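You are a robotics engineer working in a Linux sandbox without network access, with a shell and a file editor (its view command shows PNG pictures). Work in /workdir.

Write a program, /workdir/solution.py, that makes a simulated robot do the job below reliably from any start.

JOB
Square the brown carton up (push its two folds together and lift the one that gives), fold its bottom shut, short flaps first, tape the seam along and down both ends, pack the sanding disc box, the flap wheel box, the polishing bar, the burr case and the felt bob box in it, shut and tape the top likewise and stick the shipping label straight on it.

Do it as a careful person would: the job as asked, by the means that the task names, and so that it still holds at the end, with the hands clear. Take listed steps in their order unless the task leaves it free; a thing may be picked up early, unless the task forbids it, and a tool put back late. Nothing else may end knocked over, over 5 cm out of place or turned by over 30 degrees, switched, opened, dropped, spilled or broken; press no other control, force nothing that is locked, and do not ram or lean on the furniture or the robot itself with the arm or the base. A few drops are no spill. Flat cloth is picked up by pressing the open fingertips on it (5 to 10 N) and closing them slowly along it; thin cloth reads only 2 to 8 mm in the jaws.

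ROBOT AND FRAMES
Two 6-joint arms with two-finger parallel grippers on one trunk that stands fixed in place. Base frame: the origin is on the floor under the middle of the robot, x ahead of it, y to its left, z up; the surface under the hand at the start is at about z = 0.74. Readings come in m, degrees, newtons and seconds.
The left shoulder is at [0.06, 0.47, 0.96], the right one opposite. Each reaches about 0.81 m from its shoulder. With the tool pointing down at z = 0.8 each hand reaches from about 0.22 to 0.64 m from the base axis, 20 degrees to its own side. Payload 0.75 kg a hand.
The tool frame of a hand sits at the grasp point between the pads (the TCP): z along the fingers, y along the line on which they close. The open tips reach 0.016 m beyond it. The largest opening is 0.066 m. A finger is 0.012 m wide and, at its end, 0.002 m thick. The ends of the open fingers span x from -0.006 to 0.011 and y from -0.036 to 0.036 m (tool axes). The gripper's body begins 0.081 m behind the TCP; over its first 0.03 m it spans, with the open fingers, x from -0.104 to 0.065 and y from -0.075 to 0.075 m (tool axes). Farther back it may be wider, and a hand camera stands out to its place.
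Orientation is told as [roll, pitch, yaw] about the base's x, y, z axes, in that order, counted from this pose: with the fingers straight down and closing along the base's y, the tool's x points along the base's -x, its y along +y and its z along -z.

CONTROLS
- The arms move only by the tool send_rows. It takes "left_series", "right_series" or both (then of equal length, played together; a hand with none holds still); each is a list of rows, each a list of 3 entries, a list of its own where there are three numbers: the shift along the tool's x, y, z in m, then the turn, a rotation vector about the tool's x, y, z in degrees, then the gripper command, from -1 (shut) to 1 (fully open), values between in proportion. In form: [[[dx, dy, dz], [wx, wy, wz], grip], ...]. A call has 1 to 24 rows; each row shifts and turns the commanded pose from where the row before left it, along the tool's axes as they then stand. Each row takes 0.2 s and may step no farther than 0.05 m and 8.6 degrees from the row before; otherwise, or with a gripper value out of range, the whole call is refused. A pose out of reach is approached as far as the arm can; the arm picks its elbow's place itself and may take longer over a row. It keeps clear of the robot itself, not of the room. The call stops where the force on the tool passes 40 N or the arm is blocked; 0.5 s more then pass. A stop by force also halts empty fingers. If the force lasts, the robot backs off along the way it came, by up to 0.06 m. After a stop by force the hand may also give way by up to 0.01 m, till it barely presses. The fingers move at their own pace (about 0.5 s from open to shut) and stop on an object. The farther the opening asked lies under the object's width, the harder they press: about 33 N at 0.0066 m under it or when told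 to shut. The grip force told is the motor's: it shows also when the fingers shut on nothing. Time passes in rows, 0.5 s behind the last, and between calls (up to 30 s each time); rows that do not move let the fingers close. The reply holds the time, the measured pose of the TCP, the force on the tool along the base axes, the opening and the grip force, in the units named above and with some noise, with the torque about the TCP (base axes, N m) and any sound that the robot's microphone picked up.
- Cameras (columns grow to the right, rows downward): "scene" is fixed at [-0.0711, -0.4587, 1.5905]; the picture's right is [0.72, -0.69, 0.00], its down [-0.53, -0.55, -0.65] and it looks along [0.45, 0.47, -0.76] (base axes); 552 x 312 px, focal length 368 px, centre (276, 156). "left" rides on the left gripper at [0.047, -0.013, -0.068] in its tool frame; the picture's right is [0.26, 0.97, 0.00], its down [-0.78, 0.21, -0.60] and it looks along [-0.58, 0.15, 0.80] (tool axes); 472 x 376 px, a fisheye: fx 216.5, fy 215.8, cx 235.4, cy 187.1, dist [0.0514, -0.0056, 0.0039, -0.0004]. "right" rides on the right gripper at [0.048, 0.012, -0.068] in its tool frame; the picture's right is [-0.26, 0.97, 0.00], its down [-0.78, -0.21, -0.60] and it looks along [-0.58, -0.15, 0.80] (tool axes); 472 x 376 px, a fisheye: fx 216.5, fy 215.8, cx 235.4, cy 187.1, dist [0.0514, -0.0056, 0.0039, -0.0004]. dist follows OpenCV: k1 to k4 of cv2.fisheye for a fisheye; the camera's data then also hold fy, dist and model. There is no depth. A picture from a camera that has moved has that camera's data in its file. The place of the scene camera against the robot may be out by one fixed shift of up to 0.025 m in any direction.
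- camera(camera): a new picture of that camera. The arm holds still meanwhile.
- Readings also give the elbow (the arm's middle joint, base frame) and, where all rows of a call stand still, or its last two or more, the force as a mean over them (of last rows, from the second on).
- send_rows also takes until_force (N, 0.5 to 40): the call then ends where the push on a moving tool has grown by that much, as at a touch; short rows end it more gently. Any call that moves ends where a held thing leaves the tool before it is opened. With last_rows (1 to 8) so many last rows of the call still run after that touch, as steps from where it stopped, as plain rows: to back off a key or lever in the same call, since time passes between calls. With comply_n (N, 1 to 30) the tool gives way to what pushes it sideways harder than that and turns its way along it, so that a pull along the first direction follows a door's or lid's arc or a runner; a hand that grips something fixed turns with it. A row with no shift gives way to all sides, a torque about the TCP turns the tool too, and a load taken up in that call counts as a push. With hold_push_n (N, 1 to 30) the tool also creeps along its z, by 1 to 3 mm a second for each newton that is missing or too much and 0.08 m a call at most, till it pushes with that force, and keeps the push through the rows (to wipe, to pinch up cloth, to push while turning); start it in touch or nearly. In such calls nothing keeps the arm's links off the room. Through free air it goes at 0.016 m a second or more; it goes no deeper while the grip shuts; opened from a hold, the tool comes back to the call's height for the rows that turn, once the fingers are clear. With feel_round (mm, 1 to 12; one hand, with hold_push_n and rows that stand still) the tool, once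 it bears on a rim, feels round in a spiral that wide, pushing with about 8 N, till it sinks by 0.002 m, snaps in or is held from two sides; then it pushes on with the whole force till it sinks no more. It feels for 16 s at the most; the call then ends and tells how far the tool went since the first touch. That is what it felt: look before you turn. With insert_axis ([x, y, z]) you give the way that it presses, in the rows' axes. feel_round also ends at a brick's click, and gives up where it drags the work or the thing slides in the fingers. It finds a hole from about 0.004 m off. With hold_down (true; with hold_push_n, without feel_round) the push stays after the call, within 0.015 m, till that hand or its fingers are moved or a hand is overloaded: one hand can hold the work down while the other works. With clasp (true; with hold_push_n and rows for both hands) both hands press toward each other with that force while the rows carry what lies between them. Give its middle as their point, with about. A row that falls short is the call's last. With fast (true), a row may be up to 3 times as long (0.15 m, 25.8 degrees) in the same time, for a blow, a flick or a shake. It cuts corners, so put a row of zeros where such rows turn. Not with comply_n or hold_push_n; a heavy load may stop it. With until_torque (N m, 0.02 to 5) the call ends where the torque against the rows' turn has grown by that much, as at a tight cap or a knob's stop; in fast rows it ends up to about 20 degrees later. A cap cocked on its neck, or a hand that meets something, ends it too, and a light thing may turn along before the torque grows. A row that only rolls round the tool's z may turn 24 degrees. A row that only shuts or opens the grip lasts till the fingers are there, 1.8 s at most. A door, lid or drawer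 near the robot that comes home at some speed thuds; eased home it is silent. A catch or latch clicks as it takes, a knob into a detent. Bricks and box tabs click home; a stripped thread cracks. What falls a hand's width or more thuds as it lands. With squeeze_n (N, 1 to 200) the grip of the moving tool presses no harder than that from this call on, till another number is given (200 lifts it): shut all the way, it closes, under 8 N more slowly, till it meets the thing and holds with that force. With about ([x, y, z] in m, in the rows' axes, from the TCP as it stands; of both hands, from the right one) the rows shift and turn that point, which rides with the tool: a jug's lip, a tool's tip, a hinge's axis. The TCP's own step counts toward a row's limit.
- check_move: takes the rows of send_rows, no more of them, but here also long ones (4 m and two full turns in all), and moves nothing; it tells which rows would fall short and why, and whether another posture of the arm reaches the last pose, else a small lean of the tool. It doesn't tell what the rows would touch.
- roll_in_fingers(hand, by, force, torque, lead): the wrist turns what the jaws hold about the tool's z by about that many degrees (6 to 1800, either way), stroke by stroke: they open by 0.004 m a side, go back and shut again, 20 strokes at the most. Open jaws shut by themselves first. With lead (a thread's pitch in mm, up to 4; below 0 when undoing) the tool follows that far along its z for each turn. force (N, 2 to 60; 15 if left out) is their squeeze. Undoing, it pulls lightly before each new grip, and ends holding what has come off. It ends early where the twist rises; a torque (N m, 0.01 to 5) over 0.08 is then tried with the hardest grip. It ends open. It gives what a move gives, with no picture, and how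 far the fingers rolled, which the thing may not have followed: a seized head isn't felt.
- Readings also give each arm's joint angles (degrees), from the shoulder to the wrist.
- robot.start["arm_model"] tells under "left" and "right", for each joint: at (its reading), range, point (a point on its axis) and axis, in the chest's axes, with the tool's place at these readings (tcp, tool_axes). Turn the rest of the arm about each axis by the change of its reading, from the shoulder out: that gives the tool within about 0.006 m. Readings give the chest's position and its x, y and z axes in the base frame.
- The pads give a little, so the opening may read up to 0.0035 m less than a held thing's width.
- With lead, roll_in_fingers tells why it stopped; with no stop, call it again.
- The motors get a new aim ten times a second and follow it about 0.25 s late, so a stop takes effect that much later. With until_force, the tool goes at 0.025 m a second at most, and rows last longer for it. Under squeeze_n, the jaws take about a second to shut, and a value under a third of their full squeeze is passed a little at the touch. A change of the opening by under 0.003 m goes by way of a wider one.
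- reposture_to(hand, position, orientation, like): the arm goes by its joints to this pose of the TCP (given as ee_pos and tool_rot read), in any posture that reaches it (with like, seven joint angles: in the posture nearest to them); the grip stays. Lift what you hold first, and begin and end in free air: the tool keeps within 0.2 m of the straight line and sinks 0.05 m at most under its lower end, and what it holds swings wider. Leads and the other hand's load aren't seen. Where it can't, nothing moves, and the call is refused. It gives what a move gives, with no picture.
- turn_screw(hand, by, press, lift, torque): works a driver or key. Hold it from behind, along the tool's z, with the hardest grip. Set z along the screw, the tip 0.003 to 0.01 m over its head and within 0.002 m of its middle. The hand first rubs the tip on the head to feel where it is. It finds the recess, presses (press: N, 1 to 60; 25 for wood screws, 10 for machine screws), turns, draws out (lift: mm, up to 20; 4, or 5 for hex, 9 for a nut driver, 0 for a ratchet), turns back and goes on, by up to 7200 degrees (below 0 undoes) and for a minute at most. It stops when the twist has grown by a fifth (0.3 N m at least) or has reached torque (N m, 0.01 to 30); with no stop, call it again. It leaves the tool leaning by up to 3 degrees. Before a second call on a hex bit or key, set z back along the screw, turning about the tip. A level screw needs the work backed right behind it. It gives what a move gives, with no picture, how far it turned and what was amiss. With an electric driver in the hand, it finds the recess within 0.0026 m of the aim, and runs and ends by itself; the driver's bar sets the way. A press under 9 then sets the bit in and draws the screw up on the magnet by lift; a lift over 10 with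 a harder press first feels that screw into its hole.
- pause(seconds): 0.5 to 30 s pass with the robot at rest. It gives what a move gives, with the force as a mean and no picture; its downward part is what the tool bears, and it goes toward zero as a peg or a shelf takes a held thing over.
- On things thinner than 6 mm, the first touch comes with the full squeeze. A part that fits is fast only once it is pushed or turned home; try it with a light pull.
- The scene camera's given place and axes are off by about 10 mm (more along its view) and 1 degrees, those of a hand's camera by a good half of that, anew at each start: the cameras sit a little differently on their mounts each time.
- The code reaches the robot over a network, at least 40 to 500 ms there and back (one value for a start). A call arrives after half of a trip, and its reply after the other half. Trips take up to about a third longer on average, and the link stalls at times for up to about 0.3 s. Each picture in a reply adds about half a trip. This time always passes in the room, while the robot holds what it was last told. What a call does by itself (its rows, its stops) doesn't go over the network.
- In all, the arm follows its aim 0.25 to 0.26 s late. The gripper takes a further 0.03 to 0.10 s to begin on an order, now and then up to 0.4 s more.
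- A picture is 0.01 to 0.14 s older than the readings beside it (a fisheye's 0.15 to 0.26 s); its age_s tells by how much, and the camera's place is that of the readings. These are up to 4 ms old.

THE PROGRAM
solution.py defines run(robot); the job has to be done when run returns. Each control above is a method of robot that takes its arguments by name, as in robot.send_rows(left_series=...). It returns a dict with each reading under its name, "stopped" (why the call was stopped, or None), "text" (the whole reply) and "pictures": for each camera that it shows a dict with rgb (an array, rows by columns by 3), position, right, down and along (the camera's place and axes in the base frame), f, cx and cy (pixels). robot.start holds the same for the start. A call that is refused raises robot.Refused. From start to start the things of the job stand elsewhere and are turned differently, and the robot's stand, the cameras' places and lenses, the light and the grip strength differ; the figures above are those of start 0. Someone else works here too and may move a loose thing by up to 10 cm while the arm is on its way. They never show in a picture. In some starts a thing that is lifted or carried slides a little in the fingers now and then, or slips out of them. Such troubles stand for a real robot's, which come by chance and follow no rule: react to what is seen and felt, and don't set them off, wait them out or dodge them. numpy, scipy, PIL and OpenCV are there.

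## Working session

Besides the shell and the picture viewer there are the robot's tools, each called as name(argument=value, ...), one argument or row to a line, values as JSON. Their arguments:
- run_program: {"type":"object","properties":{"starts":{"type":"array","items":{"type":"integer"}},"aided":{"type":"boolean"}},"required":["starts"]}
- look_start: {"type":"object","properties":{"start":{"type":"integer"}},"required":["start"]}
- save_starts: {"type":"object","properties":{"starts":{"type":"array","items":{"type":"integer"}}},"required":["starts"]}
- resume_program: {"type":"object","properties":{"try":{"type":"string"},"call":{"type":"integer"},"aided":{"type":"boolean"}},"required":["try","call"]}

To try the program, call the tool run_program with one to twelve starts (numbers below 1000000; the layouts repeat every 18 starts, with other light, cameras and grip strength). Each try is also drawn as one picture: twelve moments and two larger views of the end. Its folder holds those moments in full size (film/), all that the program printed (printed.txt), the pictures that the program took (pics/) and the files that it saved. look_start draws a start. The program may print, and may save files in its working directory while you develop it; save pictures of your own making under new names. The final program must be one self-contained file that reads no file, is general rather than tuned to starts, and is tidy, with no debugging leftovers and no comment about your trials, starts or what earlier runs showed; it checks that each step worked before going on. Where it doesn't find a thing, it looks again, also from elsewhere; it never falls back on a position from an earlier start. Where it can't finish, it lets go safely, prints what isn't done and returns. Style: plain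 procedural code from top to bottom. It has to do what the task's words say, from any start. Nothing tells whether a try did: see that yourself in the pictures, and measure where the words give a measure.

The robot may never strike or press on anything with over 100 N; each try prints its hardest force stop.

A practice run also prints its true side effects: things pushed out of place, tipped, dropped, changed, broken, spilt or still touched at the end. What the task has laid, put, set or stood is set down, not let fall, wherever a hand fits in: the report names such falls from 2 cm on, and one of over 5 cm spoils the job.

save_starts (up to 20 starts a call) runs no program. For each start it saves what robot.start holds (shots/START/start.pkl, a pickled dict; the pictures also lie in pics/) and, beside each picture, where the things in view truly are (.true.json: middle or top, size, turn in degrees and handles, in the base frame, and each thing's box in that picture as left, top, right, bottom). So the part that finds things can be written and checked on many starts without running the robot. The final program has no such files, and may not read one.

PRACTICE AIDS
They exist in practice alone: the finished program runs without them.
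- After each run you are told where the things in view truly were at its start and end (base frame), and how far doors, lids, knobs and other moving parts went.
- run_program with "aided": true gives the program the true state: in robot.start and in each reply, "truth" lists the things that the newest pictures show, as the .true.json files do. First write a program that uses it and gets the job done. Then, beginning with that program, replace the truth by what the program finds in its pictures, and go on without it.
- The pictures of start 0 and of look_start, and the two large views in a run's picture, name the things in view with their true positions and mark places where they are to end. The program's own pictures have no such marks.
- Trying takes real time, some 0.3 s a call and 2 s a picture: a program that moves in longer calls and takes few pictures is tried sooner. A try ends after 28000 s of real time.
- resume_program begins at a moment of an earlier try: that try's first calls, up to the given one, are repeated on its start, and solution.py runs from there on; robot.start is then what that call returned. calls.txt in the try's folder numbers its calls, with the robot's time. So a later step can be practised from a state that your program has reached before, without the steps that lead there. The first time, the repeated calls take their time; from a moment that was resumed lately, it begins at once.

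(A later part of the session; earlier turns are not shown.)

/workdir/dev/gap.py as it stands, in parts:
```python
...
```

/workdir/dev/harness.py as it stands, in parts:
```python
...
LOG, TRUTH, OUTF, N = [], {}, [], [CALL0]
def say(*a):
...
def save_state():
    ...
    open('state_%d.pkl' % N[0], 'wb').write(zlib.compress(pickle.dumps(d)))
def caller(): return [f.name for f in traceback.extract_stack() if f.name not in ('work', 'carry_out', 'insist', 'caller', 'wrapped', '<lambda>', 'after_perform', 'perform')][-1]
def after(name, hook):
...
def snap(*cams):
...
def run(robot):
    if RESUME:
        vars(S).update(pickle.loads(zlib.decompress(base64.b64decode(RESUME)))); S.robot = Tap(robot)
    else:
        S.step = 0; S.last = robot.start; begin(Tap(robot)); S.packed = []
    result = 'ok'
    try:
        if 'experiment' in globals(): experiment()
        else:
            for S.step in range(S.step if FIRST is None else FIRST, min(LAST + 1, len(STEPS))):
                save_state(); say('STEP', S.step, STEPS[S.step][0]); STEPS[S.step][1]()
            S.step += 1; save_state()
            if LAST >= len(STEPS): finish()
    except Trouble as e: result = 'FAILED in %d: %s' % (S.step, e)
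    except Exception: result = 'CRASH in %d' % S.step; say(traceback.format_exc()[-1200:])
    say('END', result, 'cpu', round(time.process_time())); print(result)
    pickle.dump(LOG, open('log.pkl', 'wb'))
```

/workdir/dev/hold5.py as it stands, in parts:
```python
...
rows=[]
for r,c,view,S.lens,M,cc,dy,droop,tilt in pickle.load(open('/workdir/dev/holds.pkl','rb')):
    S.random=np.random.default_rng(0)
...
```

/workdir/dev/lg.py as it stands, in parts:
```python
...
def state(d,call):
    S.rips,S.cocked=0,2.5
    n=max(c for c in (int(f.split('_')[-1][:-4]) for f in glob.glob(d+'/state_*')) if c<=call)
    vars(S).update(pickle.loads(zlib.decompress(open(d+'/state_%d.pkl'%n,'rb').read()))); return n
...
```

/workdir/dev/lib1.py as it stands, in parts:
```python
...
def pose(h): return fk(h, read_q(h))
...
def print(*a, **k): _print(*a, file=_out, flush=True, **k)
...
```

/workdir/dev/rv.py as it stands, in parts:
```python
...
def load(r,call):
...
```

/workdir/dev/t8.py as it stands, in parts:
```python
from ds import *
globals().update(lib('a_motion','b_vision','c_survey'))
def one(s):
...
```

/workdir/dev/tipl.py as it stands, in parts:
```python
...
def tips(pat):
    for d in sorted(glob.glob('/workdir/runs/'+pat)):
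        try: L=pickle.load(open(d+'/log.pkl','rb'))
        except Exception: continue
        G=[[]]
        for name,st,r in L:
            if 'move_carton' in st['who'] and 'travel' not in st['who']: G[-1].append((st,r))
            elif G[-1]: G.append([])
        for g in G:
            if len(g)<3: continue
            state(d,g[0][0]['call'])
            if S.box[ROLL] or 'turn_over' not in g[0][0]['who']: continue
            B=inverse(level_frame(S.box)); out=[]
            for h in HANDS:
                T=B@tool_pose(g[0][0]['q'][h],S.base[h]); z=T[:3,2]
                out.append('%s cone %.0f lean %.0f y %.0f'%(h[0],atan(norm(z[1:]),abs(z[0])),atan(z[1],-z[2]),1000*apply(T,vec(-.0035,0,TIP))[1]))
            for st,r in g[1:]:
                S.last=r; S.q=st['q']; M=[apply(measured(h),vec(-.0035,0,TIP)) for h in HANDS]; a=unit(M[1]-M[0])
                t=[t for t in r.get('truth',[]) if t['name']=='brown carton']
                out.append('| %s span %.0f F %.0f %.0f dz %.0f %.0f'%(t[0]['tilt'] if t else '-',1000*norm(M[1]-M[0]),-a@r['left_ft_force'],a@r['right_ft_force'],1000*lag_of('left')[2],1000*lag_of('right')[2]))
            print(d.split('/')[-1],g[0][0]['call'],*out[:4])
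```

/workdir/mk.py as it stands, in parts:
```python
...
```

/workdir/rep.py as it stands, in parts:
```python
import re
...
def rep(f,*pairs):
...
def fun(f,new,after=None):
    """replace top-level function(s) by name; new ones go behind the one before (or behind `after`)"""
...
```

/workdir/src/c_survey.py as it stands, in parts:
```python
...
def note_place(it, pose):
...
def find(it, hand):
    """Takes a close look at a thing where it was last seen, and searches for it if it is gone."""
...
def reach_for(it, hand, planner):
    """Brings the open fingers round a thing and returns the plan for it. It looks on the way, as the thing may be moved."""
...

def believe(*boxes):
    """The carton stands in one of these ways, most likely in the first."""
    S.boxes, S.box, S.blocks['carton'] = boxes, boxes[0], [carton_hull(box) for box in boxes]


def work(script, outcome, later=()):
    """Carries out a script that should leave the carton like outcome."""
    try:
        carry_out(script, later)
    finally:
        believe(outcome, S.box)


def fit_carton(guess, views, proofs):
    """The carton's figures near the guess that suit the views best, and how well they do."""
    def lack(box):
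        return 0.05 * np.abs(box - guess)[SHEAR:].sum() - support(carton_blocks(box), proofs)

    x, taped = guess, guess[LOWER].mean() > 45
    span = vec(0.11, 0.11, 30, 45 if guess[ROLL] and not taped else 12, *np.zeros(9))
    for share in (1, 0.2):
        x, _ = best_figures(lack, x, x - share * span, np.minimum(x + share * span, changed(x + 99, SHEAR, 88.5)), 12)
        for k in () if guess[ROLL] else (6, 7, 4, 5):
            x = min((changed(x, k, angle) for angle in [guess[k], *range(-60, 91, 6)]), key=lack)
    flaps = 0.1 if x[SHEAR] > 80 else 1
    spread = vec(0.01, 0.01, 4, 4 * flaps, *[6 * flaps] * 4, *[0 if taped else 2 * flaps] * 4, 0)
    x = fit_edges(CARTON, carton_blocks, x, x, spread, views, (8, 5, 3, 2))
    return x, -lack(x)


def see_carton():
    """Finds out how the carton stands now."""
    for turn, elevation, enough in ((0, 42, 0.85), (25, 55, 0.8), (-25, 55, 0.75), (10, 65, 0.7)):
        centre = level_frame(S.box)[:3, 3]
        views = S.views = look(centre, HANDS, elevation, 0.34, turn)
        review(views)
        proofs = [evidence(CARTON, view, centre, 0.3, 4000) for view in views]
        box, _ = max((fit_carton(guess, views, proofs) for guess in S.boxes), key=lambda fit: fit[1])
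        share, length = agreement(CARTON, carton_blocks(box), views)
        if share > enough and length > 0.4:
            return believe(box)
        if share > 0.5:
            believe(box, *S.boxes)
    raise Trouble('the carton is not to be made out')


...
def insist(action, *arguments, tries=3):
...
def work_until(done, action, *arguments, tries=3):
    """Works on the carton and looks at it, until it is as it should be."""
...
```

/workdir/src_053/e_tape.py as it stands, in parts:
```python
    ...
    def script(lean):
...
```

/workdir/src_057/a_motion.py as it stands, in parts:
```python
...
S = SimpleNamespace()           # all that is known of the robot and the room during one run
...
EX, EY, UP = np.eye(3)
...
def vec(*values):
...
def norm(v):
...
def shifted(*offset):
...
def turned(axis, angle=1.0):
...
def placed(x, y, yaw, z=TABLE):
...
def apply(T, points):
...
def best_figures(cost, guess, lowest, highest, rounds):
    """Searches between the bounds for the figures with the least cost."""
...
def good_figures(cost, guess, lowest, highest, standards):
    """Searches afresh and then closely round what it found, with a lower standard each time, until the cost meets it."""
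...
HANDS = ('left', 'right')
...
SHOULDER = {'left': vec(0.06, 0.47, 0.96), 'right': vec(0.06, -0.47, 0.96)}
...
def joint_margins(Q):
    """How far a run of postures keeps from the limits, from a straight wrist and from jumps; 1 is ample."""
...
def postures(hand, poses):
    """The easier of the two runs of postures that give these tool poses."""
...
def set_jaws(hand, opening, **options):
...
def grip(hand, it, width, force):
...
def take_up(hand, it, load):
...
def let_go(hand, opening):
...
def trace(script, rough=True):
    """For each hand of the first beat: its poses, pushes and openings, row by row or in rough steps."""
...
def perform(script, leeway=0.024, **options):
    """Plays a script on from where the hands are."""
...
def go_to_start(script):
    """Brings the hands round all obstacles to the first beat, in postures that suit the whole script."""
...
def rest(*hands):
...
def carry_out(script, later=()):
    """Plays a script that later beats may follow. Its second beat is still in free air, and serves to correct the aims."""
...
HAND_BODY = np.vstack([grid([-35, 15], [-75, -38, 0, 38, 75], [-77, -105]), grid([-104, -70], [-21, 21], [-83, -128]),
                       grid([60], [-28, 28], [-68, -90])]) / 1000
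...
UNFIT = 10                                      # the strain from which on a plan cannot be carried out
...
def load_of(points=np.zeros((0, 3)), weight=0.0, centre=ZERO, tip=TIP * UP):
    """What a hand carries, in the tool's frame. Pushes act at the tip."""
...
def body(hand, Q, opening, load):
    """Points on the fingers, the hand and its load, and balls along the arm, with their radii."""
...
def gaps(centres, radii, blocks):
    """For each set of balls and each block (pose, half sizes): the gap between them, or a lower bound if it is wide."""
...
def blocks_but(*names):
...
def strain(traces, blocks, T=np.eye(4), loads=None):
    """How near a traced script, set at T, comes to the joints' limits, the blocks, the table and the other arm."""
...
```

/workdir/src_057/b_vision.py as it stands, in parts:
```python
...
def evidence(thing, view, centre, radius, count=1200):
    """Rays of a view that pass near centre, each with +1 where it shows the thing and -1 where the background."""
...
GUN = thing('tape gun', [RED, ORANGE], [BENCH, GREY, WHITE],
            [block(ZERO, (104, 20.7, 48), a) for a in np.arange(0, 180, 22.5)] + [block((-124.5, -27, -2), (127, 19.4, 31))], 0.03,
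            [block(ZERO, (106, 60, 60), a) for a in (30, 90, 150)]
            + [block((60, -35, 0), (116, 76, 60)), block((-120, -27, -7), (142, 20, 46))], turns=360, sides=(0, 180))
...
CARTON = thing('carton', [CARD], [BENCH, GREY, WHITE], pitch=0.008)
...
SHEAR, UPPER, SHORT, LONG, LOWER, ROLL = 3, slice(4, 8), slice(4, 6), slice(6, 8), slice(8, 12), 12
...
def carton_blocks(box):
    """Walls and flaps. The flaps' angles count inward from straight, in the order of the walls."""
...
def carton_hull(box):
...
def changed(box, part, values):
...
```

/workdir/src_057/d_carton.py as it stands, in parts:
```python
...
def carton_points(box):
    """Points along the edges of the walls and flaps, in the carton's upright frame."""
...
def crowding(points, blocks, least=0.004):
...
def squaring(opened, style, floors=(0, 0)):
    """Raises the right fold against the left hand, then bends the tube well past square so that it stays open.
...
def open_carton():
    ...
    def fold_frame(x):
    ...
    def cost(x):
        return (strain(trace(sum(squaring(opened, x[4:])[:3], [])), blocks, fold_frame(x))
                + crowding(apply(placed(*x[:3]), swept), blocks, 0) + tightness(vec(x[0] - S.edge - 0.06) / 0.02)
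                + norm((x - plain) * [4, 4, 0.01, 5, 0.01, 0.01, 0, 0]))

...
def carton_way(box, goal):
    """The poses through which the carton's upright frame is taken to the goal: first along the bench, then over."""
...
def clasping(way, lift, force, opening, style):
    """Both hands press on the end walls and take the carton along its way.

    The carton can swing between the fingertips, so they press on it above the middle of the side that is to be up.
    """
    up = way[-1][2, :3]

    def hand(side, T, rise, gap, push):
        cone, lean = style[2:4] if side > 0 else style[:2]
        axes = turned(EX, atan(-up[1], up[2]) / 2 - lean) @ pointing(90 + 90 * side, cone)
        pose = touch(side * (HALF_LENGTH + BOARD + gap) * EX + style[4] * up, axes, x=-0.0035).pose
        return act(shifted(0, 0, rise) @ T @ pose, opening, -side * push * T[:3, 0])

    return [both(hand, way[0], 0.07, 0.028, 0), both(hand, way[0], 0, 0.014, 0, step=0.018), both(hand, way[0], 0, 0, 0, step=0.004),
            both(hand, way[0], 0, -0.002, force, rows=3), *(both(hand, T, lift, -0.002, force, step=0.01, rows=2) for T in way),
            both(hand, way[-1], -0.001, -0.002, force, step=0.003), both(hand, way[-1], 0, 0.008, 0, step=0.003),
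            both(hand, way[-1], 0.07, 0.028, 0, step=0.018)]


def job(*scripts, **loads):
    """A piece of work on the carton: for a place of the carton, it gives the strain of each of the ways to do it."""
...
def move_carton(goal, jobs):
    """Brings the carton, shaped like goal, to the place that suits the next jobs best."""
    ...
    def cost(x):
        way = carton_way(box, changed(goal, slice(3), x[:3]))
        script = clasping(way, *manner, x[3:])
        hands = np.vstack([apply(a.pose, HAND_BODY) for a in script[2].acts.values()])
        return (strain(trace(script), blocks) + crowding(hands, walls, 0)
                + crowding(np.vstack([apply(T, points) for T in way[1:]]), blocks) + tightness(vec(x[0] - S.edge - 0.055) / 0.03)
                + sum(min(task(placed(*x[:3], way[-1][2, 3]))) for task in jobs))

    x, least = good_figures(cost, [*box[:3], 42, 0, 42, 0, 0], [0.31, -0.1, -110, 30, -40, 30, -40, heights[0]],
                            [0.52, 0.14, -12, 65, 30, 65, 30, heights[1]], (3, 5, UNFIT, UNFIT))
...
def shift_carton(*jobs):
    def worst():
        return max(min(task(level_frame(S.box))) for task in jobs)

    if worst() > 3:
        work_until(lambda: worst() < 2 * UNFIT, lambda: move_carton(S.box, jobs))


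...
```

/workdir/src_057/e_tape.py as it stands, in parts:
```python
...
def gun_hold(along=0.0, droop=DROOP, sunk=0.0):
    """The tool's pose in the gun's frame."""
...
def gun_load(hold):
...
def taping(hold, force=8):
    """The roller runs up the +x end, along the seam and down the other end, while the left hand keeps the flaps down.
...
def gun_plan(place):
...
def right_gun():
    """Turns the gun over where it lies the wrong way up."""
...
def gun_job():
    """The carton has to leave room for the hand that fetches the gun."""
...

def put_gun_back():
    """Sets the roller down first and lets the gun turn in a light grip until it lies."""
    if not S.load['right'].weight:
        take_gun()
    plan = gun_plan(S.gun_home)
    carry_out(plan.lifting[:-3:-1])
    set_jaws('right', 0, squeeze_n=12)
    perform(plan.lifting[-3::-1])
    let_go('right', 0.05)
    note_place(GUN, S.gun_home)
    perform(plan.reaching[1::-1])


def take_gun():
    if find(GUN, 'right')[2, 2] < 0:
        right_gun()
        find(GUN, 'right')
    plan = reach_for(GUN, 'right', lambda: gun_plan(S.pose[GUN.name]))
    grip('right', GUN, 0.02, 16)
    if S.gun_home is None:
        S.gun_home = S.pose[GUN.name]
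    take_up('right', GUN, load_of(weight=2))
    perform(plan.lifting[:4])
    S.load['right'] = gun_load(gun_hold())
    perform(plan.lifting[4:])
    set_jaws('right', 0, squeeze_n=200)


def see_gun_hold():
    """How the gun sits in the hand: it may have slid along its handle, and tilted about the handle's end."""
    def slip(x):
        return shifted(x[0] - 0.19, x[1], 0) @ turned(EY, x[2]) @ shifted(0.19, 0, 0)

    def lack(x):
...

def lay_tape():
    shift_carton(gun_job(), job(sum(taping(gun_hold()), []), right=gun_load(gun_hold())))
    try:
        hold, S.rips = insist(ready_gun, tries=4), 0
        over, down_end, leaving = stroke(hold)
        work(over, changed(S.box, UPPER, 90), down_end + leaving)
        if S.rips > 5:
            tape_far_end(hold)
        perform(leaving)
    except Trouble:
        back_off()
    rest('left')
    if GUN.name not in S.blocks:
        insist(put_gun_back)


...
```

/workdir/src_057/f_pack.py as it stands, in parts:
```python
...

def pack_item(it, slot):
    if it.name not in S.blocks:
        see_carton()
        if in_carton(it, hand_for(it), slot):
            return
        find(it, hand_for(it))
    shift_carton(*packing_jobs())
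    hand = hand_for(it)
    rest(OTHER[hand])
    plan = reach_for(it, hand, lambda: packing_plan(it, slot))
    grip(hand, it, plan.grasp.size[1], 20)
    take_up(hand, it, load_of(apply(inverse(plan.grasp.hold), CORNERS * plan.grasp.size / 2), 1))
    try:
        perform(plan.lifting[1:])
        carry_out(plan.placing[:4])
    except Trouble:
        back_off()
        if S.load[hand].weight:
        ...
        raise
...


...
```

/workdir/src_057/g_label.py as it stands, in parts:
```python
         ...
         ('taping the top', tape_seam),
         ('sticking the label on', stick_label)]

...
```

```bash
cd /workdir; cat > dev/mv.py <<'E'
def terms(x,manner=(0.002,7,0.05),goal=None):
    box, blocks, points, walls = S.box, blocks_but('carton'), carton_points(S.box), carton_blocks(S.box); goal=box if goal is None else goal
    way = carton_way(box, changed(goal, slice(3), x[:3])); script = clasping(way, *manner, x[3:])
    hands = np.vstack([apply(a.pose, HAND_BODY) for a in script[2].acts.values()])
    print(np.round(x,3),'strain %.1f hands %.1f carton %.1f'%(strain(trace(script), blocks), crowding(hands, walls, 0), crowding(np.vstack([apply(T, points) for T in way[1:]]), blocks)))
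    tr=trace(script)
    for h in HANDS:
        Q=postures(h,tr[h][0]); print('  ',h, joint_margins(Q).round(1), (gaps(*body(h,Q,tr[h][2],load_of()),blocks).min(0)*1000).round(), Q[[0,-1],4].round())
def plan(jobs):
    global work
    got=[]; gf=good_figures
    def g(*a): r=gf(*a); got.append(r); return r
    globals()['good_figures']=g; work=lambda *a:None
    move_carton(S.box,jobs); globals()['good_figures']=gf; print(round(got[0][1],2)); terms(got[0][0])
E
python dev/rv.py dev/mv.py "
for r,c in (('57_5',397),('57_50',355),('57_47',300)):
    d=rundir(r); c=int([l for l in open(d+'/out.txt') if 'STEP 10' in l][0].split()[0])
    load(r,c); print(r,S.box[:3],list(S.blocks)); plan([folding_job(long_foldings(False,False))])
    terms(vec(.42,.09,-76,42,0,42,0,.02))
"
```

```text
57_5 [  0.308  -0.002 -92.795] ['wall', 'carton', 'leaflet', 'label', 'tape gun']
0.4
[  0.437   0.093 -76.344  63.877   5.014  48.123   2.793   0.028] strain 0.1 hands 0.0 carton 0.0
   left [ 7.6  8.9  3.3 12.9  5.8  8.9  3.   3. ] [ 84. 150.  40.  40.  40.  49.  49.  40.  40.  40.  40.  40.] [49. 50.]
   right [7.9 2.9 2.3 8.4 4.2 4.5 2.2 2.4] [ 56.  40. 117.  40. 130.  40.  40.  41.  41.  41.  58.  53.] [37. 66.]
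[  0.42   0.09 -76.    42.     0.    42.     0.     0.02] strain 0.2 hands 0.0 carton 0.0
   left [ 8.3  8.6  2.3  6.2  5.8 10.7  2.9  2.8] [ 57. 118.  40.  40.  40.  28.  34.  40.  40.  40.  40.  40.] [-42. -41.]
   right [8.  3.4 2.1 4.3 4.  8.8 2.5 2.5] [ 40.  40. 105.  40. 140.  40.  40.  24.  20.  22.  44.  35.] [-36. -60.]
57_50 [  0.313  -0.002 -90.008] ['wall', 'carton', 'leaflet', 'label', 'tape gun']
0.41
[  0.433   0.091 -76.618  64.704   5.846  50.489   2.483   0.027] strain 0.1 hands 0.0 carton 0.0
   left [ 7.6  8.8  3.3 13.   5.8  9.   2.9  3. ] [ 83. 151.  40.  40.  40.  39.  42.  40.  40.  40.  40.  40.] [48. 50.]
   right [8.  3.2 2.4 9.5 4.2 5.4 2.3 2.5] [ 68.  40. 126.  40. 132.  40.  40.  46.  46.  43.  75.  69.] [40. 66.]
[  0.42   0.09 -76.    42.     0.    42.     0.     0.02] strain 0.2 hands 0.0 carton 0.0
   left [ 8.2  8.6  2.3  6.4  5.9 10.8  2.7  2.8] [ 53. 115.  40.  40.  40.  30.  20.  40.  40.  40.  40.  40.] [-39. -41.]
   right [8.3 3.5 2.3 4.2 3.9 8.7 2.7 2.5] [ 53.  40. 113.  40. 135.  40.  40.  27.  25.  22.  60.  52.] [-40. -61.]
57_47 [  0.354   0.002 -83.165] ['wall', 'carton', 'leaflet', 'label', 'tape gun']
0.38
[  0.436   0.097 -72.966  62.853   9.121  47.182  -8.784   0.028] strain 0.0 hands 0.0 carton 0.0
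   left [ 8.   8.6  3.3 12.6  5.7  9.   3.   3. ] [104. 153.  40.  40.  40.  67.  50.  40.  40.  40.  40.  40.] [49. 51.]
   right [8.4 3.5 2.7 9.2 5.  3.6 2.5 2.6] [108.  40. 144.  40.  40.  40.  40.  45.  45.  42.  67.  61.] [41. 58.]
[  0.42   0.09 -76.    42.     0.    42.     0.     0.02] strain 0.1 hands 0.0 carton 0.0
   left [ 8.3  8.6  2.3  6.4  5.8 10.5  2.4  2.7] [ 69. 117.  40.  40.  40.  66.  45.  40.  40.  40.  40.  40.] [-36. -42.]
   right [8.6 3.5 3.1 4.2 3.9 8.7 3.5 2.6] [115.  40. 149.  40.  40.  40.  40.  25.  24.  21.  53.  51.] [-50. -61.]
```

```bash
cd /workdir; cat > /tmp/e.py <<'E'
import sys; sys.path+=['/workdir','/workdir/dev']
from rep import *
rep('d_carton','''                + sum(min(task(placed(*x[:3], way[-1][2, 3]))) for task in jobs))

    x, least = good_figures(cost, [*box[:3], 42, 0, 42, 0, 0],''','''                + sum(min(task(placed(*x[:3], way[-1][2, 3]))) for task in jobs) + np.maximum(x[[3, 5]] - 41, 0).sum() / 4)

    x, least = good_figures(cost, [*box[:3], 40, 0, 40, 0, 0],''',
'''    The carton can swing between the fingertips, so they press on it above the middle of the side that is to be up.
''','''    The carton can swing between the fingertips, so they press on it above the middle of the side that is to be up.
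    They slip if they meet the wall more than some 40 degrees (the cone) from square on.
''',
'''    if worst() > 3:
        work_until(lambda: worst() < 2 * UNFIT, lambda: move_carton(S.box, jobs))''','''    standards = iter([UNFIT, 2 * UNFIT, 2 * UNFIT])
    if worst() > 3:
        work_until(lambda: worst() < next(standards), lambda: move_carton(S.box, jobs))''')
fun('c_survey','''def believe(*boxes):
    """The carton stands in one of these ways, most likely in the first."""
    S.box, S.boxes = boxes[0], np.unique(boxes, axis=0)
    S.blocks['carton'] = [carton_hull(box) for box in S.boxes]


def work(script, outcome, later=()):
    """Carries out a script that should leave the carton like outcome."""
    try:
        carry_out(script, later)
    finally:
        believe(outcome, S.box, changed(S.box, slice(3), outcome[:3]))''')
rep('c_survey','def fit_carton(guess, views, proofs):','def fit_carton(guess, views, proofs, doubt):',
'''    span = vec(0.11, 0.11, 30, 45 if guess[ROLL] and not taped else 12, *np.zeros(9))
    for share in (1, 0.2):
        x, _ = best_figures(lack, x, x - share * span, np.minimum(x + share * span, changed(x + 99, SHEAR, 88.5)), 12)''',
'''    span = vec(*doubt * vec(0.11, 0.11, 30), 45 if guess[ROLL] and not taped else 12, *np.zeros(9))
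    for share in (1, 0.2):
        x, _ = best_figures(lack, x, x - share * span, np.minimum(x + share * span, changed(x + 99, SHEAR, 88.5)), 12 * doubt)''',
'''    for turn, elevation, enough in ((0, 42, 0.85), (25, 55, 0.8), (-25, 55, 0.75), (10, 65, 0.7)):''',
'''    for turn, elevation, doubt, enough in ((0, 42, 1, 0.85), (25, 55, 1, 0.8), (-25, 55, 2, 0.75), (10, 65, 2, 0.7)):''',
'''evidence(CARTON, view, centre, 0.3, 4000)''','''evidence(CARTON, view, centre, 0.2 + 0.1 * doubt, 4000)''',
'''fit_carton(guess, views, proofs) for''','''fit_carton(guess, views, proofs, doubt) for''')
fun('e_tape','''def put_gun_back():
    """Sets the roller down first and lets the gun turn in a light grip until it lies."""
    if not S.gun_out:
        return
    if not S.load['right'].weight:
        take_gun()
    plan = gun_plan(S.gun_home)
    carry_out(plan.lifting[:-3:-1])
    set_jaws('right', 0, squeeze_n=12)
    perform(plan.lifting[-3::-1])
    let_go('right', 0.05)
    note_place(GUN, S.gun_home)
    S.gun_out = False
    perform(plan.reaching[1::-1])


def take_gun(*jobs):
    if GUN.name not in S.blocks:
        see_carton()
    if find(GUN, 'right')[2, 2] < 0:
        right_gun()
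        find(GUN, 'right')
    shift_carton(gun_job(), *jobs)
    plan = reach_for(GUN, 'right', lambda: gun_plan(S.pose[GUN.name]))
    grip('right', GUN, 0.02, 16)
    if S.gun_home is None:
        S.gun_home = S.pose[GUN.name]
    S.gun_out = True
    take_up('right', GUN, load_of(weight=2))
    perform(plan.lifting[:4])
    S.load['right'] = gun_load(gun_hold())
    perform(plan.lifting[4:])
    set_jaws('right', 0, squeeze_n=200)''')
E
python /tmp/e.py; grep -n "gun_home\|def ready_gun" -A1 src/*.py | head -40; for f in runs/05[567]*/out.txt; do grep "place tape gun" $f | awk '{printf "%s,%s,%s ", $7,$8,$10=="]"?$11:$10}' | tr -d '[]'; echo; done | cut -c1-200 | head -30
```

```text
src/a_motion.py:576:    S.base, S.packed, S.gun_home, S.rips = dict(SHOULDER), [], None, 0
src/a_motion.py-577-    S.q, S.aim, S.way, S.push, S.mount, S.lens, S.gain, S.fingers, S.pose = ({} for _ in range(9))
--
src/e_tape.py:115:    plan = gun_plan(S.gun_home)
src/e_tape.py-116-    carry_out(plan.lifting[:-3:-1])
--
src/e_tape.py:120:    note_place(GUN, S.gun_home)
src/e_tape.py-121-    S.gun_out = False
--
src/e_tape.py:134:    if S.gun_home is None:
src/e_tape.py:135:        S.gun_home = S.pose[GUN.name]
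src/e_tape.py-136-    S.gun_out = True
--
src/e_tape.py:164:def ready_gun():
src/e_tape.py-165-    if S.load['right'].weight:
0.453,-0.252,0 0.453,-0.252,0 0.452,-0.253,1 0.452,-0.253,1 0.458,-0.254,0 0.456,-0.254,0 0.452,-0.253,1 
0.404,-0.202,0 0.404,-0.201,0 0.403,-0.201,1 0.403,-0.201,1 0.406,-0.202,0 0.405,-0.201,1 0.403,-0.201,1 0.412,-0.205,-3 0.41,-0.203,-2 0.403,-0.201,1 
0.402,-0.256,0 0.401,-0.256,0 0.4,-0.256,0 0.4,-0.256,0 0.405,-0.259,-1 0.405,-0.259,0 0.4,-0.256,0 
0.425,-0.222,-4 0.424,-0.223,-5 0.422,-0.223,-4 0.422,-0.223,-4 0.429,-0.227,-6 0.427,-0.226,-5 0.422,-0.223,-4 
0.553,-0.254,0 0.553,-0.255,0 0.553,-0.255,0 0.553,-0.255,0 0.556,-0.258,1 0.556,-0.257,1 0.553,-0.255,0 0.556,-0.257,0 0.555,-0.257,0 0.553,-0.255,0 0.557,-0.255,1 0.556,-0.254,1 0.553,-0.255,0 0.562
0.509,-0.212,12 0.511,-0.211,11 0.51,-0.213,11 0.51,-0.213,11 0.519,-0.211,10 0.517,-0.211,10 0.51,-0.213,11 0.526,-0.214,9 0.525,-0.215,9 0.51,-0.213,11 
0.534,-0.157,4 0.534,-0.157,4 0.534,-0.158,5 0.534,-0.158,5 0.539,-0.159,4 0.539,-0.16,5 0.534,-0.158,5 
0.396,-0.191,-2 0.396,-0.191,-3 0.394,-0.191,-2 0.394,-0.191,-2 0.403,-0.193,-3 0.401,-0.193,-3 0.394,-0.191,-2 0.402,-0.191,-3 0.399,-0.192,-2 0.394,-0.191,-2 
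0.458,-0.183,3 0.46,-0.185,2 0.458,-0.184,2 0.458,-0.184,2 0.468,-0.19,0 0.467,-0.189,1 0.458,-0.184,2 0.471,-0.19,0 0.469,-0.189,0 0.458,-0.184,2 
0.493,-0.141,8 0.518,-0.15,1 0.515,-0.15,2 0.515,-0.15,2 0.515,-0.15,2 0.528,-0.137,9 0.526,-0.137,9 0.518,-0.161,6 0.517,-0.161,7 0.515,-0.15,2 0.523,-0.162,0 0.522,-0.161,0 0.515,-0.15,2 0.52,-0.153
0.403,-0.201,0 0.405,-0.201,0 0.402,-0.2,1 0.402,-0.2,1 0.414,-0.208,-4 0.412,-0.207,-2 0.402,-0.2,1 0.412,-0.206,-3 0.411,-0.206,-2 0.402,-0.2,1 
0.424,-0.223,-4 0.424,-0.223,-5 0.421,-0.222,-4 0.421,-0.222,-4 0.429,-0.223,-4 0.427,-0.223,-4 0.421,-0.222,-4 
0.553,-0.266,-1 0.553,-0.266,-1 0.552,-0.267,-1 0.552,-0.267,-1 0.559,-0.267,-1 0.558,-0.269,-1 0.552,-0.267,-1 
0.589,-0.182,16 0.59,-0.182,15 0.588,-0.181,16 0.588,-0.181,16 0.603,-0.193,142 0.602,-0.192,6 0.601,-0.194,6 0.588,-0.181,16 0.605,-0.197,5 0.604,-0.198,5 0.588,-0.181,16 
0.515,-0.239,-4 0.516,-0.239,-4 0.515,-0.239,-4 0.515,-0.239,-4 0.521,-0.24,-5 0.52,-0.241,-5 0.515,-0.239,-4 
0.632,-0.268,7 0.636,-0.27,7 0.631,-0.267,7 0.631,-0.267,7 0.637,-0.27,8 0.634,-0.268,9 0.631,-0.267,7 0.646,-0.271,5 0.641,-0.269,5 0.631,-0.267,7 
0.393,-0.26,-1 0.392,-0.261,-1 0.392,-0.26,-1 0.392,-0.26,-1 
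0.623,-0.212,0 0.622,-0.215,-1 0.622,-0.214,0 0.622,-0.214,0 0.626,-0.216,-1 0.627,-0.216,-1 0.622,-0.214,0 0.627,-0.217,-2 0.627,-0.217,-2 0.622,-0.214,0 
0.458,-0.184,2 0.46,-0.184,2 0.459,-0.183,2 0.459,-0.183,2 0.464,-0.187,1 0.464,-0.186,2 0.459,-0.183,2 0.465,-0.189,-1 0.465,-0.189,0 0.459,-0.183,2 
0.492,-0.142,8 0.496,-0.142,7 0.496,-0.142,7 0.496,-0.142,7 0.507,-0.147,4 0.506,-0.147,5 0.496,-0.142,7 
0.404,-0.201,0 0.404,-0.201,0 0.402,-0.201,1 0.402,-0.201,1 0.411,-0.206,-2 0.41,-0.205,-1 0.402,-0.201,1 
0.425,-0.222,-4 0.424,-0.222,-5 0.422,-0.222,-5 0.422,-0.222,-5 0.426,-0.224,-4 0.424,-0.224,-4 0.422,-0.222,-5 
0.394,-0.259,0 0.393,-0.26,-1 0.392,-0.259,0 0.401,-0.09,3 0.403,-0.09,3 0.403,-0.09,3 
0.554,-0.254,0 0.553,-0.254,0 0.554,-0.255,0 0.554,-0.255,0 0.558,-0.255,0 0.558,-0.255,0 0.554,-0.255,0 
0.509,-0.209,12 0.51,-0.229,16 0.509,-0.23,16 0.509,-0.23,16 0.523,-0.241,7 0.523,-0.241,7 0.509,-0.23,16 
0.548,-0.204,3 0.548,-0.203,3 0.546,-0.206,2 0.546,-0.206,2 0.554,-0.206,2 0.553,-0.207,2 0.546,-0.206,2 
0.452,-0.252,0 0.453,-0.252,0 0.451,-0.252,0 0.451,-0.252,0 0.458,-0.256,-1 0.456,-0.256,-1 0.451,-0.252,0 
0.459,-0.183,3 0.46,-0.183,2 0.459,-0.183,3 0.459,-0.183,3 0.47,-0.19,0 0.468,-0.189,1 0.459,-0.183,3 
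0.401,-0.255,0 0.402,-0.256,-1 0.399,-0.255,0 0.399,-0.255,0 0.405,-0.257,-1 0.404,-0.256,-1 0.399,-0.255,0 
0.553,-0.248,-9 0.552,-0.247,-9 0.551,-0.247,-9 0.551,-0.247,-9 0.562,-0.246,-8 0.561,-0.246,-8 0.551,-0.247,-9 
```

```bash
cd /workdir; cat > dev/moves.py <<'E'
# moves.py pattern : when did loose things move without being held
import sys,glob,pickle,numpy as np
for d in sorted(glob.glob('/workdir/runs/'+sys.argv[1])):
    try: L=pickle.load(open(d+'/log.pkl','rb'))
    except Exception: continue
    P={}; who={}
    for name,st,r in L:
        who[st['call']]=[w for w in st['who'] if w not in('wrapped','call','play','perform','work','carry_out','run','insist','work_until','<lambda>')]
        for t in r.get('truth',[]):
            n=t['name']
            if n.startswith('brown') or 'centre' not in t or 'label' in n and 'feeder' not in n: continue
            if n in P:
                c0,p=P[n]; dd=np.subtract(t['centre'],p)
                span=sum((who.get(c,[]) for c in range(c0+1,st['call']+1)),[])
                if np.linalg.norm(dd)>.004 and not ('gun' in n and 'lay_tape' in span) and not ('gun' not in n and ('pack_item' in span and 'reach_for' not in span or any('pack' in who[c] for c in who) and 'pack' not in span)):
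                    print(d.split('/')[-1],n,c0,st['call'],(dd*1000).round(),who[st['call']][-3:])
            P[n]=st['call'],t['centre']
E
python dev/moves.py '05[67]*' | cut -c1-140
```

```text
056_start25 polishing bar 275 276 [-62.  22.   0.] ['pack', 'pack_item', 'reach_for']
056_start25 polishing bar 276 277 [-32.  12.   0.] ['pack_item', 'reach_for', 'take_view']
056_start28 flap wheel box 276 277 [ 73. -26.   0.] ['pack', 'pack_item', 'reach_for']
056_start28 flap wheel box 366 367 [-2. -2.  8.] ['reach_for', 'go_to_start', 'travel']
056_start28 sanding disc box 368 369 [ 8. 27. -3.] ['go_open', 'go_to_start', 'travel']
056_start28 flap wheel box 368 369 [-4. 15. -8.] ['go_open', 'go_to_start', 'travel']
056_start28 sanding disc box 390 391 [  8. -13.   2.] ['reach_for', 'go_to_start', 'travel']
056_start28 flap wheel box 390 391 [20.  0.  6.] ['reach_for', 'go_to_start', 'travel']
056_start28 sanding disc box 392 393 [ 3. 11. -2.] ['go_open', 'go_to_start', 'travel']
056_start28 flap wheel box 392 393 [-4.  3. -6.] ['go_open', 'go_to_start', 'travel']
056_start28 sanding disc box 406 407 [  8. -10.   2.] ['reach_for', 'go_to_start', 'travel']
056_start28 flap wheel box 406 407 [18.  0.  4.] ['reach_for', 'go_to_start', 'travel']
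056_start28 polishing bar 406 407 [5. 0. 0.] ['reach_for', 'go_to_start', 'travel']
056_start28 sanding disc box 408 409 [ 5. 31. -2.] ['go_open', 'go_to_start', 'travel']
056_start28 flap wheel box 408 409 [-9. 17. -4.] ['go_open', 'go_to_start', 'travel']
056_start28 sanding disc box 436 437 [ 7. -9.  2.] ['reach_for', 'go_to_start', 'travel']
056_start28 flap wheel box 436 437 [12. -4.  5.] ['reach_for', 'go_to_start', 'travel']
056_start28 polishing bar 436 437 [6. 0. 0.] ['reach_for', 'go_to_start', 'travel']
056_start28 sanding disc box 438 439 [ 2. 19. -2.] ['go_open', 'go_to_start', 'travel']
056_start28 flap wheel box 438 439 [-6. 11. -5.] ['go_open', 'go_to_start', 'travel']
056_start28 sanding disc box 470 471 [ -4. -41.   2.] ['reach_for', 'go_to_start', 'travel']
056_start28 flap wheel box 470 471 [ 12. -25.   4.] ['reach_for', 'go_to_start', 'travel']
056_start28 sanding disc box 472 473 [ 6. 41. -2.] ['go_open', 'go_to_start', 'travel']
056_start28 flap wheel box 472 473 [-13.  20.  -4.] ['go_open', 'go_to_start', 'travel']
056_start9 depth sleeve 7 49 [ 0. 60.  0.] ['go_open', 'go_to_start', 'travel']
056_start9 felt bob box 338 339 [-49.  29.   0.] ['pack', 'pack_item', 'reach_for']
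057_start39 red tape gun 90 97 [  0. -22.   0.] ['see_carton', 'look', 'take_view']
057_start5 flap wheel box 270 271 [ 65. -18.   0.] ['pack', 'pack_item', 'reach_for']
057_start53 flap wheel box 285 286 [-18. -56.   0.] ['pack', 'pack_item', 'reach_for']
```

```bash
cd /workdir; sed -n '/STEP 1 /,/STEP 2/p' runs/057_start39/out.txt | cut -c1-170; grep -A1 " errors" runs/057_start39/out.txt | tail -1;  python dev/rv.py dev/gap.py "near('57_39',[88,89,90,91,92,93,94],'right')" | cut -c1-250; python dev/moves.py '055*' | grep gun
```

```text
90 t204 STEP 1 squaring the carton up
92 t227    open_carton l err[ 0  1 -3] F[ 1 -1  1] w0.0 r err[-2  0 -3] F[-1  0  1] w0.0 |  
94 t234    open_carton l err[0 2 1] F[-1  1 -2] w0.0 r err[1 3 0] F[-1  0 -3] w0.0 | (332.5 -5.0 746)? yaw -103.3 tilt 0 wall 2.0 b[0 0 0 0] t[0? 0 0 0] 
97 t237    agreement 0.99 1.84
97 t237  SEEN (366.0 9.1) yaw -102.8 wall 1 up[0 0 0 0] low[0 0 0 0] roll 90 cpu 3
97 t237  TRUE (332.5 -5.0 746)? yaw -103.3 tilt 0 wall 2.0 b[0 0 0 0] t[0? 0 0 0]
102 t254    open_carton l err[-1  2 -1] F[-1  0  2] w0.0 r err[ 1 -1  0] F[3 1 2] w66.0 |  
103 t256    open_carton l err[-1  1  1] F[-13   9  15] w0.0 r err[ 0 -2  3] F[-2 -6 17] w66.0 |  
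104 t258    open_carton l err[2 0 0] F[ 1  0 -1] w0.0 r err[2 1 1] F[-1 -2 -4] w66.0 |  
105 t260    open_carton l err[5 1 1] F[ 6 20 -2] w0.0 r err[0 1 2] F[-11 -25   2] w66.1 | (369.5 16.0 747) yaw -103.3 tilt 0 wall 2.5999999999999943 b[0? 0 0 0?] t[0 0 0 
106 t264    open_carton l err[5 1 2] F[ 1 10 -3] w0.0 r err[1 4 6] F[-2 -8 -1] w66.0 | (371.5 23.5 779) yaw -103.3 tilt 0 wall 28.0 b[0? 0 0 0?] t[0 0 0 0] 
109 t278    open_carton l err[5 1 1] F[ 0  0 -2] w0.0 r err[-1 -3  3] F[ -6 -15  20] w65.2 | (374.5 40.0 796) yaw -103.3 tilt 0 wall 135.0 b[0? 0 0 0] t[0 0 0 0] 
111 t302    open_carton r err[-2  0  0] F[4 6 0] w66.0 | (359.0 -13.5 818) yaw -103.3 tilt 0 wall 92.7 b[0? 0? 0 0] t[0 0 0 0] 
114 t308    place polishing bar [0.37  0.268 0.753] -16 err [-41.9 -20.9   0. ] -0.1 tilt 0
114 t308    agreement 0.91 1.54
114 t308  SEEN (359.0 -11.3) yaw -103.5 wall 93 up[ 6  0 -1  3] low[0 2 1 0] roll 90 cpu 5
114 t308  TRUE (359.0 -13.5 818) yaw -103.3 tilt 0 wall 92.7 b[0 0 0 0] t[0 0 0 0?]
114 t308 STEP 2 turning it bottom up
 SEEN (337.8 -17.2) yaw -72.7 wall 2 up[0 0 0 0] low[0 0 0 0] roll 90 
88 [ 25. -25. 138. -60.   8.  85.] [-1.2 -0.3 -0.5  4.1 14.6 -3. ] [ 0.413 -0.332  1.049] wrist [ 0.243 -0.385  1.139] [0.0, -1.1, -1.9] [0.06, -0.04, 0.08] []
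89 [ 10. -30. 135.  -0.  64.   3.] [ 0.1 -0.  -0.1 -0.1  0.8  2.9] [ 0.285 -0.431  0.973] wrist [ 0.249 -0.437  1.169] [1.2, 1.0, -2.9] [-0.03, -0.17, 0.01] []
055_start9 red tape gun 86 96 [21. -5.  0.] ['open_carton', 'go_to_start', 'travel']Traceback (most recent call last):
  File "/workdir/dev/rv.py", line 29, in <module>
    for a in _A: exec(open(a).read() if a.endswith('.py') else a)
                 ~~~~^^^^^^^^^^^^^^^^^^^^^^^^^^^^^^^^^^^^^^^^^^^^
  File "<string>", line 1, in <module>
  File "<string>", line 4, in near
KeyError: 'right_grip_width'
```

```bash
cd /workdir; cat > /tmp/e.py <<'E'
import sys; sys.path+=['/workdir','/workdir/dev']
from rep import *
rep('a_motion','S.base, S.packed, S.gun_home, S.rips = dict(SHOULDER), [], None, 0','S.base, S.packed, S.gun_home, S.gun_out, S.rips = dict(SHOULDER), [], None, False, 0')
rep('d_carton','''        return (strain(trace(sum(squaring(opened, x[4:])[:3], [])), blocks, fold_frame(x))
                + crowding(apply(placed(*x[:3]), swept), blocks, 0) + tightness''','''        passed = np.vstack([apply(placed(*place), swept) for place in np.linspace(box[:3], x[:3], 4)[1:]])
        return (strain(trace(sum(squaring(opened, x[4:])[:3], [])), blocks, fold_frame(x))
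                + crowding(passed, blocks, 0) + tightness''')
rep('e_tape','''    """Sets the roller down first and lets the gun turn in a light grip until it lies."""''','''    """Sets the roller down first and lets the gun turn in a light grip until it lies, which takes it a little forward."""''',
'''    plan = gun_plan(S.gun_home)''','''    plan = gun_plan(S.gun_home @ shifted(-0.006, 0, 0))''',
'''    take_gun()
    go_to_start(sum''','''    take_gun(job(sum(taping(gun_hold()), []), right=gun_load(gun_hold())))
    go_to_start(sum''',
'''    shift_carton(gun_job(), job(sum(taping(gun_hold()), []), right=gun_load(gun_hold())))
''','',
'''    if GUN.name not in S.blocks:
        insist(put_gun_back)''','''    insist(put_gun_back)''')
rep('g_label','''         ('sticking the label on', stick_label)]''','''         ('sticking the label on', stick_label),
         ('putting the tape gun back', lambda: insist(put_gun_back))]''')
E
python /tmp/e.py; sed -i 's/S.rips,S.cocked=0,2.5/S.rips,S.gun_out=0,False/' dev/lg.py; sed -i "s/        vars(S).update(pickle.loads(zlib.decompress(base64.b64decode(RESUME))))/        S.gun_out = False; vars(S).update(pickle.loads(zlib.decompress(base64.b64decode(RESUME))))/" dev/harness.py; grep -n "STEP" runs/057_start13/out.txt runs/057_start47/out.txt | cut -d: -f1,3 | cut -c6-60 | tr '\n' ';'
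```

```text
057_start13/out.txt:0 t0 STEP 0 finding the things;057_start13/out.txt:85 t187 STEP 1 squaring the carton ;057_start13/out.txt:110 t308 STEP 2 turning it bottom u;057_start13/out.txt:125 t375 STEP 3 folding the short b;057_start13/out.txt:138 t424 STEP 4 folding the long bo;057_start13/out.txt:150 t485 STEP 5 taping the bottom;057_start13/out.txt:196 t668 STEP 6 turning it top up;057_start13/out.txt:223 t793 STEP 7 spreading the top f;057_start13/out.txt:231 t817 STEP 8 packing the five th;057_start13/out.txt:336 t1105 STEP 9 folding the short ;057_start13/out.txt:353 t1155 STEP 10 folding the long ;057_start13/out.txt:376 t1267 STEP 11 taping the top;057_start13/out.txt:430 t1479 STEP 12 sticking the labe;057_start47/out.txt:0 t0 STEP 0 finding the things;057_start47/out.txt:83 t187 STEP 1 squaring the carton ;057_start47/out.txt:104 t283 STEP 2 turning it bottom u;057_start47/out.txt:119 t348 STEP 3 folding the short b;057_start47/out.txt:128 t388 STEP 4 folding the long bo;057_start47/out.txt:140 t445 STEP 5 taping the bottom;057_start47/out.txt:187 t616 STEP 6 turning it top up;057_start47/out.txt:211 t725 STEP 7 spreading the top f;057_start47/out.txt:219 t750 STEP 8 packing the five th;057_start47/out.txt:322 t1004 STEP 9 folding the short ;057_start47/out.txt:339 t1051 STEP 10 folding the long ;057_start47/out.txt:361 t1171 STEP 11 taping the top;057_start47/out.txt:416 t1378 STEP 12 sticking the labe;
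```

```bash
cd /workdir; cat > dev/x_flip.py <<'E'
def experiment():
    shift_carton(gun_job(), job(sum(taping(gun_hold()), []), right=gun_load(gun_hold())))
    real = find(GUN, 'right')
    S.gun_home, S.gun_out = real, True
    S.pose[GUN.name] = real @ turned(EX, 180) @ shifted(0, 0.055, 0)
    right_gun(); snap(); say('FLIPPED', TRUTH.get('red tape gun'))
    del S.blocks[GUN.name]
    rest('right'); save_state()
    insist(put_gun_back); snap(); say('BACK', TRUTH.get('red tape gun'))
E
./mk.py @57_47:140 snap=5 dev/x_flip.py
```

```text
resume 057_start47 140
2138 lines
```

resume_program(
  try="057_start47",
  call=140,
  aided=true,
)

```text
start 47: the program ran to its end; ended at 555 s after 32 calls; force stops 1, the hardest at 44 N; side effects: to gun is still touched; picture: runs/058_start47/film.png
truly, at the start (base frame, m): brown carton middle [0.395, 0.1, 0.742], turned -90.0 degrees; sanding disc box middle [0.395, 0.35, 0.759], turned 22.0 degrees; brown carton inside top [0.353, 0.1, 0.818], turned -90.0 degrees; flap wheel box middle [0.293, 0.277, 0.758], turned 104.0 degrees; polishing bar middle [0.311, 0.498, 0.753], turned 170.0 degrees; burr case middle [0.326, -0.464, 0.751], turned -60.0 degrees; felt bob box middle [0.416, -0.443, 0.757], turned -136.0 degrees; shipping label middle [0.523, 0.345, 0.815], turned -90.0 degrees; brown carton back bottom flap middle [0.309, -0.05, 0.751], turned to 0.0 degrees (shut 90.0, open 0.0); brown carton back wall middle [0.395, -0.05, 0.751], turned to 178.0 degrees (shut 90.0, open 0.0); label feeder middle [0.561, 0.345, 0.777], turned -90.0 degrees; brown carton back top flap middle [0.481, -0.05, 0.751], turned to 0.0 degrees (shut 90.0, open 0.0); brown carton front bottom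 flap middle [0.309, 0.1, 0.742], turned to 0.0 degrees (shut 90.0, open 0.0); brown carton left wall middle [0.395, 0.135, 0.748], turned to 2.0 degrees (shut 90.0, open 0.0); brown carton left bottom flap middle [0.313, 0.135, 0.748], turned to 0.0 degrees (shut 90.0, open 0.0); brown carton left top flap middle [0.477, 0.135, 0.748], turned to 0.0 degrees (shut 90.0, open 0.0)
truly, at the end (base frame, m): brown carton middle [0.318, -0.107, 0.864], turned -37.0 degrees; sanding disc box middle [0.395, 0.35, 0.759], turned 22.0 degrees; flap wheel box middle [0.293, 0.277, 0.758], turned 104.0 degrees; polishing bar middle [0.311, 0.498, 0.753], turned 170.0 degrees; burr case middle [0.326, -0.464, 0.751], turned -60.0 degrees; felt bob box middle [0.416, -0.443, 0.757], turned -136.0 degrees; shipping label middle [0.523, 0.345, 0.815], turned -90.0 degrees; red tape gun middle [0.242, -0.197, 0.803], turned 117.0 degrees; brown carton front top flap middle [0.319, -0.106, 0.778], turned to 0.7 degrees (shut 90.0, open 0.0); brown carton left bottom flap middle [0.305, -0.001, 0.91], turned to 87.1 degrees (shut 90.0, open 0.0); brown carton back bottom flap middle [0.392, -0.007, 0.936], turned to 52.3 degrees (shut 90.0, open 0.0); brown carton left wall middle [0.274, 0.022, 0.864], turned to 89.9 degrees (shut 90.0, open 0.0); brown carton right wall middle [0.454, -0.111, 0.864], turned to 89.9 degrees (shut 90.0, open 0.0); brown carton front bottom flap middle [0.336, -0.082, 0.935], turned to 52.3 degrees (shut 90.0, open 0.0); brown carton right bottom flap middle [0.423, -0.089, 0.91], turned to 87.1 degrees (shut 90.0, open 0.0); brown carton back wall middle [0.41, 0.017, 0.864], turned to 90.1 degrees (shut 90.0, open 0.0)
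truly, parts that move: brown carton back bottom flap turns from 90 (shut) to 0 (open) degrees: 0 at the start, 0 to 90.3 on the way, 52.3 at the end; brown carton back wall turns from 90 (shut) to 0 (open) degrees: 178 at the start, 45 to 178 on the way, 90.1 at the end; brown carton back top flap turns from 90 (shut) to 0 (open) degrees: 0 at the start, -0.4 to 1.6 on the way, 0.3 at the end; brown carton front bottom flap turns from 90 (shut) to 0 (open) degrees: 0 at the start, 0 to 90.3 on the way, 52.3 at the end; brown carton left wall turns from 90 (shut) to 0 (open) degrees: 2 at the start, 2 to 135 on the way, 89.9 at the end; brown carton left bottom flap turns from 90 (shut) to 0 (open) degrees: 0 at the start, 0 to 133.6 on the way, 87.1 at the end; brown carton left top flap turns from 90 (shut) to 0 (open) degrees: 0 at the start, 0 to 0 on the way, -0 at the end; brown carton front top flap turns from 90 (shut) to 0 (open) degrees: 0 at the start, 0 to 2.2 on the way, 0.7 at the end
FAILED in 5: an arm was stopped on its way
```

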